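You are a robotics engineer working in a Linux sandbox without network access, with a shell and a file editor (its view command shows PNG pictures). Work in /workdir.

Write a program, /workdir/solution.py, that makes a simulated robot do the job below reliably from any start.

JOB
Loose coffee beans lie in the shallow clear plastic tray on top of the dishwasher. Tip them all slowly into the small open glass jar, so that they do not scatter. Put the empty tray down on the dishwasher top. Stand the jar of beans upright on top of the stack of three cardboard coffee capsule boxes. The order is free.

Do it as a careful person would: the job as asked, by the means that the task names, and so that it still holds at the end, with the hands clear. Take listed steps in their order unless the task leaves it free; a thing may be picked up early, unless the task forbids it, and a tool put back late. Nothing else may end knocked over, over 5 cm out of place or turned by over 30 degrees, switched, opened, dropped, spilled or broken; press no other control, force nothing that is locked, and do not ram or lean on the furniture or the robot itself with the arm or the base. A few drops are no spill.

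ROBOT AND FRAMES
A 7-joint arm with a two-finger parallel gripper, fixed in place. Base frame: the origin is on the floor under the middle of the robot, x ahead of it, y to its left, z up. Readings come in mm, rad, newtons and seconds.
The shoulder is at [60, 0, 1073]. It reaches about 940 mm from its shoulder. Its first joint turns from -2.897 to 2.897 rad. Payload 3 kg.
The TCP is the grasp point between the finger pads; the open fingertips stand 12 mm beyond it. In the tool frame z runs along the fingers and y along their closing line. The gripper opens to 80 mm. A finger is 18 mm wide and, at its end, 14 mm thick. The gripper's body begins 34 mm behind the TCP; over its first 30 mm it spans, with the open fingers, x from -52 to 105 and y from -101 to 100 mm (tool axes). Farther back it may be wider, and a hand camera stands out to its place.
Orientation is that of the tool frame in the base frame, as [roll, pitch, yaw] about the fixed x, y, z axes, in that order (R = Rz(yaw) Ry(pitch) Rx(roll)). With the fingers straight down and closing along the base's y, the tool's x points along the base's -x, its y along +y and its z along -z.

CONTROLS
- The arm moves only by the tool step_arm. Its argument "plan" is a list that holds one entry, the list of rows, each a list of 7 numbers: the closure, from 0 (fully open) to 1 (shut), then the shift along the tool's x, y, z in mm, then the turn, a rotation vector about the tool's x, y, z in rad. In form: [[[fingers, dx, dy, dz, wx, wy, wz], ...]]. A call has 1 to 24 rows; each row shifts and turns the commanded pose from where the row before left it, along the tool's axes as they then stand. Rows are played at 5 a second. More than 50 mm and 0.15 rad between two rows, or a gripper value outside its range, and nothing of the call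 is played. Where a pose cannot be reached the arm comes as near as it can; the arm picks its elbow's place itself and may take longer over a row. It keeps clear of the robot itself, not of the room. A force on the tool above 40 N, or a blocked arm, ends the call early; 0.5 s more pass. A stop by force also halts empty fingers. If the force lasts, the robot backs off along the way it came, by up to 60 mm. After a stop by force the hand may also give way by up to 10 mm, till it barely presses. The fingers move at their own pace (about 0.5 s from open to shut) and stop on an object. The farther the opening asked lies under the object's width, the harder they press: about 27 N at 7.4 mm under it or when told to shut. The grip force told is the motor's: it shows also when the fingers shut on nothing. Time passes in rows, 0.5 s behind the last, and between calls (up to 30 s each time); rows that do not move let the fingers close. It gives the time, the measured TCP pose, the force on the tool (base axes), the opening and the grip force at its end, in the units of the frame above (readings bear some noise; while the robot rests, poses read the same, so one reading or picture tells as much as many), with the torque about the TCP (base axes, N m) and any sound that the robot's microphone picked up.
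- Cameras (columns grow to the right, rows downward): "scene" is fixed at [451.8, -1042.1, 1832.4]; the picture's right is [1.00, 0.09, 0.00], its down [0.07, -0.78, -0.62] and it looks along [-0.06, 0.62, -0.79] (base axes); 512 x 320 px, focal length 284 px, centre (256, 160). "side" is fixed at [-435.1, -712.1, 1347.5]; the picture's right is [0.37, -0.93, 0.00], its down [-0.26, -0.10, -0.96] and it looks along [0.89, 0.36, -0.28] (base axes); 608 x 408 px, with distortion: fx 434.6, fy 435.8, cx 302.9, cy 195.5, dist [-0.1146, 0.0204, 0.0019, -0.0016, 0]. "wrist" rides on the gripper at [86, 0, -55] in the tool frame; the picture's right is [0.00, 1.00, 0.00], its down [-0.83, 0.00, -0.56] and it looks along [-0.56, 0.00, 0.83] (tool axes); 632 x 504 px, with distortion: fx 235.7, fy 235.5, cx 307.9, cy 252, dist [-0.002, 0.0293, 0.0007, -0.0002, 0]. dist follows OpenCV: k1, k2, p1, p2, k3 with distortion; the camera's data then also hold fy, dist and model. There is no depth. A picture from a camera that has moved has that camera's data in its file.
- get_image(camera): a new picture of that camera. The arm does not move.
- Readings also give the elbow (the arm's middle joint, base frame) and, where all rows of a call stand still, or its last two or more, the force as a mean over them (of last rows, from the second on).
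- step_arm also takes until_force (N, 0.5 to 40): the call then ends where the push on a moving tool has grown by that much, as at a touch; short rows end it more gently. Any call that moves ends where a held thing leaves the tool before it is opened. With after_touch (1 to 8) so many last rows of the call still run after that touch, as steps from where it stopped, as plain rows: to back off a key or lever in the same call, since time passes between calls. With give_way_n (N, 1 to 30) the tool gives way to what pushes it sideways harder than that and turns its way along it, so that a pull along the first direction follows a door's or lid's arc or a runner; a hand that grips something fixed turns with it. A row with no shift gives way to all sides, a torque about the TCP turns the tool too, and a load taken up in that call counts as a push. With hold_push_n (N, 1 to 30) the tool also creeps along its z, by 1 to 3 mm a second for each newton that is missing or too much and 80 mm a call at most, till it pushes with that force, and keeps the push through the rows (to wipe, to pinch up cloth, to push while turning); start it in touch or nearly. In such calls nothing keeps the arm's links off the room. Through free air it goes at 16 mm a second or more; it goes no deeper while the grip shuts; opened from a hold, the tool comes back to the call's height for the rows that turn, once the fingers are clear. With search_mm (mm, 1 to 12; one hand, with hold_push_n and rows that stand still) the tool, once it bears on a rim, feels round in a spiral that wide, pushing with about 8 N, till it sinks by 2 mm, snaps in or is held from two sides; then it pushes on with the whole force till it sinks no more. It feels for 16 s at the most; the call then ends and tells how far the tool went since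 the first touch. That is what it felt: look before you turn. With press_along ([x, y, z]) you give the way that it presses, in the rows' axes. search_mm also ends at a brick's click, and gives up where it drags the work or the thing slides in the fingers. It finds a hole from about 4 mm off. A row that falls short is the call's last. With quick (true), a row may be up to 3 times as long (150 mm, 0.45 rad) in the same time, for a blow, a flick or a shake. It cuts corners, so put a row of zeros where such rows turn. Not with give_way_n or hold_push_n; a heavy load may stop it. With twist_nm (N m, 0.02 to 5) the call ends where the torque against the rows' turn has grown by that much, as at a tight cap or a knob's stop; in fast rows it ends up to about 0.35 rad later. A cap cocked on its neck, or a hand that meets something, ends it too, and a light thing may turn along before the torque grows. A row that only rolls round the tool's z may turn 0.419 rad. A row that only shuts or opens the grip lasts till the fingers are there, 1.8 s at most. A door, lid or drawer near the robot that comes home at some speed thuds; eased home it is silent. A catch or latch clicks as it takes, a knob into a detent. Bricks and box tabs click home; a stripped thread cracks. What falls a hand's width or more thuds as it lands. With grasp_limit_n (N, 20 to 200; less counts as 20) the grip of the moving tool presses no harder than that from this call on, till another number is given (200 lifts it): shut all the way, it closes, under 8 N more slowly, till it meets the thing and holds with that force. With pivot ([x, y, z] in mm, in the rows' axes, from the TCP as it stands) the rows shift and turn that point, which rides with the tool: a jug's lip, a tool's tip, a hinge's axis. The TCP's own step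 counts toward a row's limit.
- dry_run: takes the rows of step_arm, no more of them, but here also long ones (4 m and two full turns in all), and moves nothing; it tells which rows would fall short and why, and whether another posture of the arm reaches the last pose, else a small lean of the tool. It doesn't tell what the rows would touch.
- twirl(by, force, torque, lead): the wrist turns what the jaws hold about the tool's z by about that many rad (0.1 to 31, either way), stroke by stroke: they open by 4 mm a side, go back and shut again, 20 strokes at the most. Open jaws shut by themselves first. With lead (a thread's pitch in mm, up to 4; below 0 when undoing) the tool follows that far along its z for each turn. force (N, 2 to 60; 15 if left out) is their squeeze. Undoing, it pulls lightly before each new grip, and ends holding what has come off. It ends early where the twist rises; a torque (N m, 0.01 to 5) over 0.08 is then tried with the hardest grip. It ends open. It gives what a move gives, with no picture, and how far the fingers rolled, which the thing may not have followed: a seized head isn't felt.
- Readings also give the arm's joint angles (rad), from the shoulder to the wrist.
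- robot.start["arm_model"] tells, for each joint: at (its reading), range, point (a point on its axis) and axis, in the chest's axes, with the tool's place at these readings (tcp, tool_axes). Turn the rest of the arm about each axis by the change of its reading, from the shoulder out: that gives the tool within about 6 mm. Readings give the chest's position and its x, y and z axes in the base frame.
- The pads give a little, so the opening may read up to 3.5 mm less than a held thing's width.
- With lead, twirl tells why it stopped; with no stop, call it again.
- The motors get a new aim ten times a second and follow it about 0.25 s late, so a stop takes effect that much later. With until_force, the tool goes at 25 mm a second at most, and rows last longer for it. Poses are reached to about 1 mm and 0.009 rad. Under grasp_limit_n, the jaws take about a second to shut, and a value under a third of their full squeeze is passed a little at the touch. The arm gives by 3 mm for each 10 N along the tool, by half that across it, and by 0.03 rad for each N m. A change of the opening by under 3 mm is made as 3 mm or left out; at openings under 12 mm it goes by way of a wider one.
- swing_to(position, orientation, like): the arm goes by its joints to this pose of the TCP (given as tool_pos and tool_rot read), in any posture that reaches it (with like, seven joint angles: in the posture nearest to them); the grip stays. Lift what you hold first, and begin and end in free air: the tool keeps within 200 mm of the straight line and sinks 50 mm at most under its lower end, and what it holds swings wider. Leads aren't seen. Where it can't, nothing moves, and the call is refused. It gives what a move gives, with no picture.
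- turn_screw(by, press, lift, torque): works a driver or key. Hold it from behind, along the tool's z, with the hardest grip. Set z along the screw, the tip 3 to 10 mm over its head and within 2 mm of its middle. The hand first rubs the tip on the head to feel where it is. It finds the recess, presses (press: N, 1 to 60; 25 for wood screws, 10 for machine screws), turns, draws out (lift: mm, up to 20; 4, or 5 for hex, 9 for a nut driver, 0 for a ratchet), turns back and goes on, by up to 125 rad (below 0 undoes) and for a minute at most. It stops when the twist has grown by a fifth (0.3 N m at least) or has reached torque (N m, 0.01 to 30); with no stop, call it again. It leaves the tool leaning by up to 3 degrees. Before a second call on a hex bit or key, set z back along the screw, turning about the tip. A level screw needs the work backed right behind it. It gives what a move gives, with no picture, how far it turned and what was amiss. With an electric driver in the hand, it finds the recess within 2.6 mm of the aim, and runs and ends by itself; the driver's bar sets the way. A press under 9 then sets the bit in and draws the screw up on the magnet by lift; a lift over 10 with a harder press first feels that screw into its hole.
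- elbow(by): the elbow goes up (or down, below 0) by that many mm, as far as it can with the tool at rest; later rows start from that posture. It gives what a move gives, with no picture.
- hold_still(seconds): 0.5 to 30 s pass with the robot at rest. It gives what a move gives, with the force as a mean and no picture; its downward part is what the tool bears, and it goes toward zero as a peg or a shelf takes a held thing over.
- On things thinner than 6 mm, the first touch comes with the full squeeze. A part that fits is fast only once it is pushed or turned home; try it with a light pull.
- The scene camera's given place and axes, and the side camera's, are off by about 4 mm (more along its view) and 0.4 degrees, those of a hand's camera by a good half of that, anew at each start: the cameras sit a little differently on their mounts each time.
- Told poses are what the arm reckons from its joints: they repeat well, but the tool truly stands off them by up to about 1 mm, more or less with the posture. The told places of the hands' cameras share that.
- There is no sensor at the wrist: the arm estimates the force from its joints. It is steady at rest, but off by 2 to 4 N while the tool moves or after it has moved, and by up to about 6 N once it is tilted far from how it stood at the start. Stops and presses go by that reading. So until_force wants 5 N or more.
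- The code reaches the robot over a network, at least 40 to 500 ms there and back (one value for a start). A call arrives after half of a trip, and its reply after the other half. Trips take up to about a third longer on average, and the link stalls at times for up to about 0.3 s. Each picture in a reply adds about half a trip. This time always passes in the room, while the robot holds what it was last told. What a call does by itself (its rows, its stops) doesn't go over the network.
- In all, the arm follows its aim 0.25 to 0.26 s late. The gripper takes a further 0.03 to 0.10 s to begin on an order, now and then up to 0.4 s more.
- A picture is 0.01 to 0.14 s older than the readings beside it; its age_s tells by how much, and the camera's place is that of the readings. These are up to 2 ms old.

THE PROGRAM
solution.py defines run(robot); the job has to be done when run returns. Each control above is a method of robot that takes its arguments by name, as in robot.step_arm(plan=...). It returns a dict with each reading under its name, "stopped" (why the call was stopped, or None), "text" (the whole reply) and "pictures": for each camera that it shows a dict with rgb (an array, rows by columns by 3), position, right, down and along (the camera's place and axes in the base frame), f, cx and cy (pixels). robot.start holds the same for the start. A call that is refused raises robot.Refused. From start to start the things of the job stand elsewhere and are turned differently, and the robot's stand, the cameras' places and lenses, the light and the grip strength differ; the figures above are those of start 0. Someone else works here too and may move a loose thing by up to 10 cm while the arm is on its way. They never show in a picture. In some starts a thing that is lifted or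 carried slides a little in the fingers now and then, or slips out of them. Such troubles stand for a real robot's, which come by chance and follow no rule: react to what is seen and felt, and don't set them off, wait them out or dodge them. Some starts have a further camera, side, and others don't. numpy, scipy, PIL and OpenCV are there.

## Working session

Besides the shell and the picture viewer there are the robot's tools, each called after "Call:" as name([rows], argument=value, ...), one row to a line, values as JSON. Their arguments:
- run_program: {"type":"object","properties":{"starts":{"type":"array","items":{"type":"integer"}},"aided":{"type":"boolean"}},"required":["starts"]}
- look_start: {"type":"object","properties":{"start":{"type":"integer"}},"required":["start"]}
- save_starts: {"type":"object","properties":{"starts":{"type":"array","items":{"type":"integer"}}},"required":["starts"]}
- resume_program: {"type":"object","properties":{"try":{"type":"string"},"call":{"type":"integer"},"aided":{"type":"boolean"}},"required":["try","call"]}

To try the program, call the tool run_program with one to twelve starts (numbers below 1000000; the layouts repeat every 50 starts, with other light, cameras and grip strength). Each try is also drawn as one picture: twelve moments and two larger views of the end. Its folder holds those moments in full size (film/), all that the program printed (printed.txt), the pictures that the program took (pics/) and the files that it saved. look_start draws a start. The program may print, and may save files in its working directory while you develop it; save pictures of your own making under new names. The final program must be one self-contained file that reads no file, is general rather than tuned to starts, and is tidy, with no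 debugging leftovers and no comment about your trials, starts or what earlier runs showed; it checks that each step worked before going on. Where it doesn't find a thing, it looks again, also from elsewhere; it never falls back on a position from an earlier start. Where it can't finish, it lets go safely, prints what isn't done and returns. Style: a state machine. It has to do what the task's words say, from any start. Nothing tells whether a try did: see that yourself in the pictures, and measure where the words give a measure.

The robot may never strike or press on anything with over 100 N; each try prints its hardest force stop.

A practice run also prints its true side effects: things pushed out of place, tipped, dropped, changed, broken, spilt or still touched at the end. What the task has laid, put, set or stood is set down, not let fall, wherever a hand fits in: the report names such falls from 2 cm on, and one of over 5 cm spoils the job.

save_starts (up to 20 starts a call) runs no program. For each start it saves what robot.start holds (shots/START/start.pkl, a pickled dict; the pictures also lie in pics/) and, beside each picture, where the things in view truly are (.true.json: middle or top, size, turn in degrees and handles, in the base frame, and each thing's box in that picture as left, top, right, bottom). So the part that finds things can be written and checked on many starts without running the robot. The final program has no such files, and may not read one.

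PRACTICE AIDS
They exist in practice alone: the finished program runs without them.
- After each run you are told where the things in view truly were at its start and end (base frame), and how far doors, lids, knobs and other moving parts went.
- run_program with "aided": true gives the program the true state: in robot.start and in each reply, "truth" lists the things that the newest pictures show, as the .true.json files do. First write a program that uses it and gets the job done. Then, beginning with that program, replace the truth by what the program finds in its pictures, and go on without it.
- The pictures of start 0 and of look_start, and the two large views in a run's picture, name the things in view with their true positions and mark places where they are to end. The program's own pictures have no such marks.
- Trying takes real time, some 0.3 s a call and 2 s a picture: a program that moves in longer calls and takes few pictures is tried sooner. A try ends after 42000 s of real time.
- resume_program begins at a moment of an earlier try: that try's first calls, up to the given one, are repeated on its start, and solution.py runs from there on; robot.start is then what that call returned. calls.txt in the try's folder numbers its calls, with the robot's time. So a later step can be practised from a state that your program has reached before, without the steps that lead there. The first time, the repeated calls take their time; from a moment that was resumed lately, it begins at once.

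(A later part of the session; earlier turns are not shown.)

View /workdir/v/ver4.png

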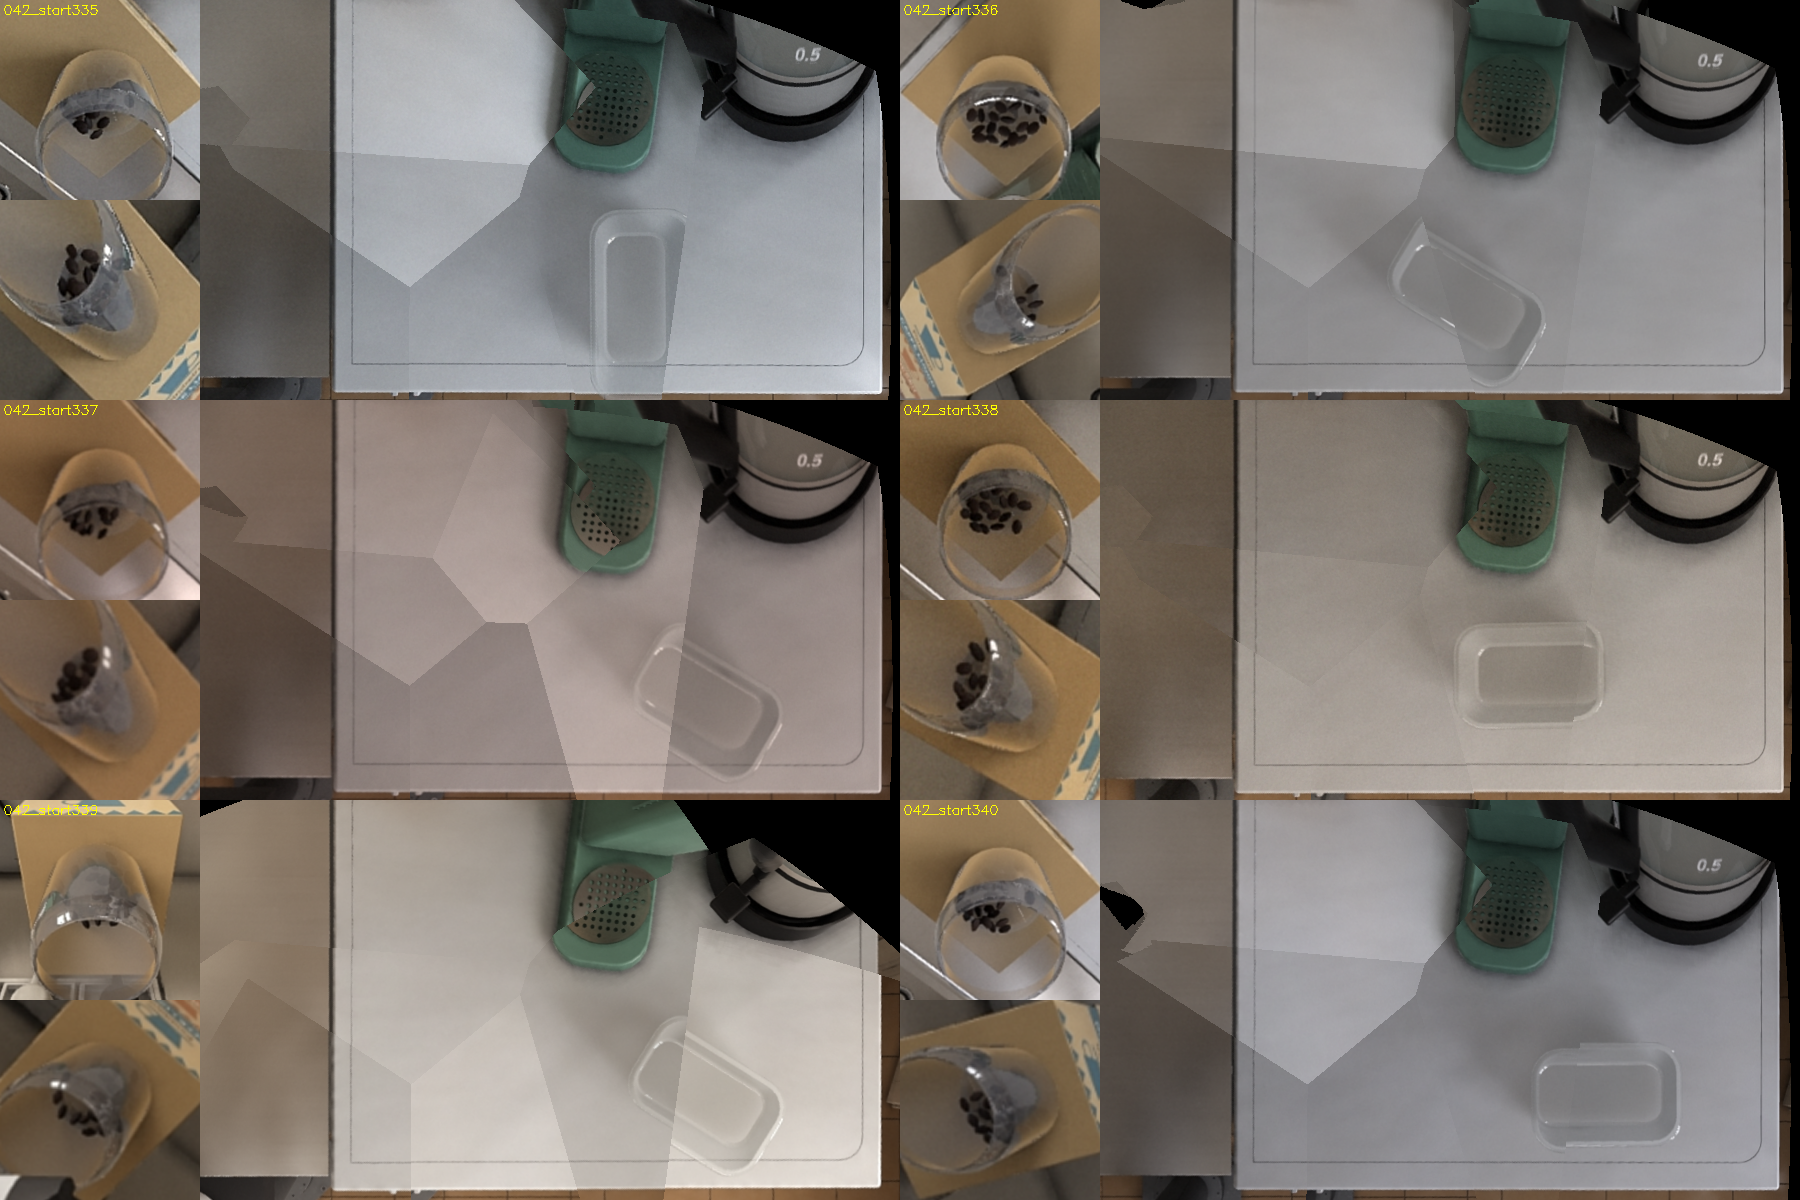

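View /workdir/v/ver5.png

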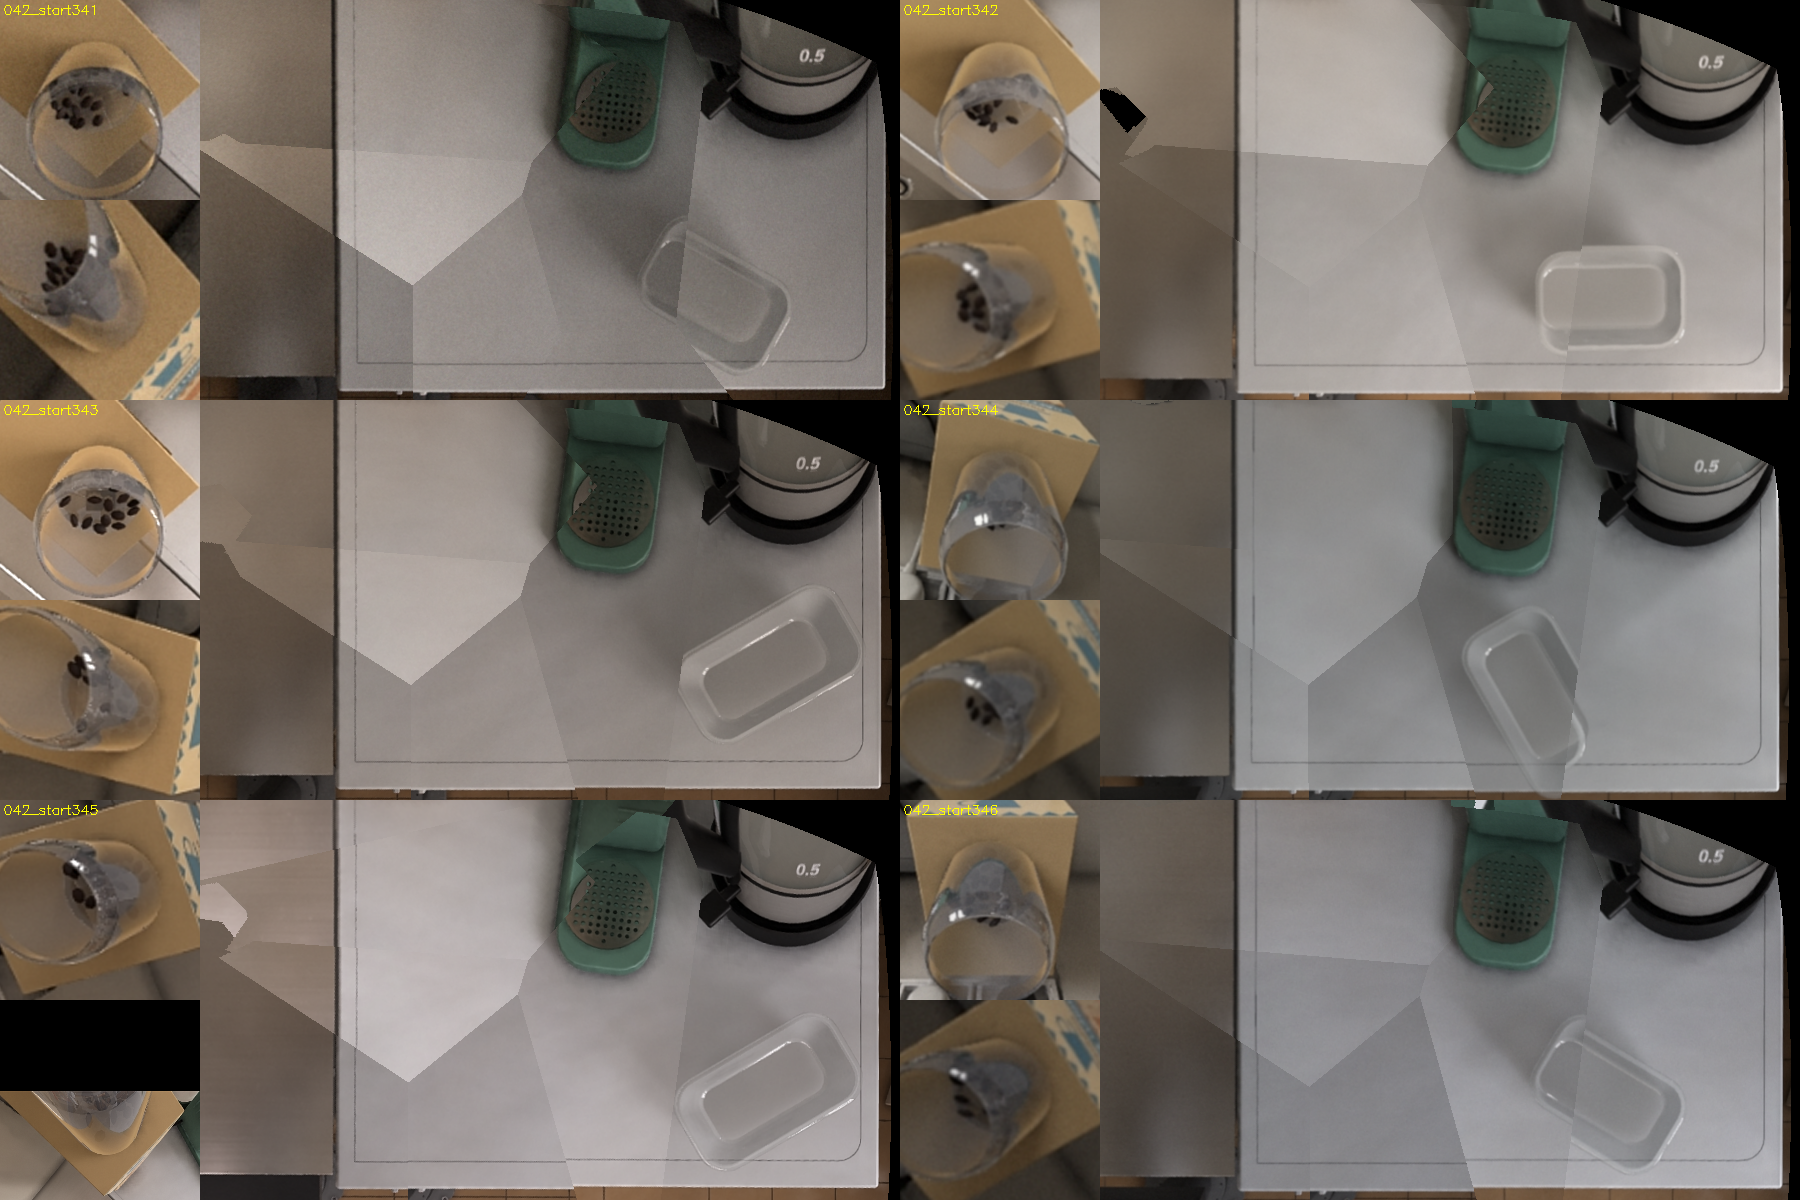

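```bash
cd /workdir && python3 count.py v/cnt1.png 042_start33{5,6,7,8,9} 042_start340; python3 count.py v/cnt2.png 042_start34{1,2,3,4,5,6}
```

```text
042_start335 bean pick-ups at []
042_start336 bean pick-ups at []
042_start337 bean pick-ups at []
042_start338 bean pick-ups at []
042_start339 bean pick-ups at []
042_start340 bean pick-ups at []
042_start341 bean pick-ups at []
042_start342 bean pick-ups at []
042_start343 bean pick-ups at []
042_start344 bean pick-ups at []
042_start345 bean pick-ups at []
042_start346 bean pick-ups at []
```

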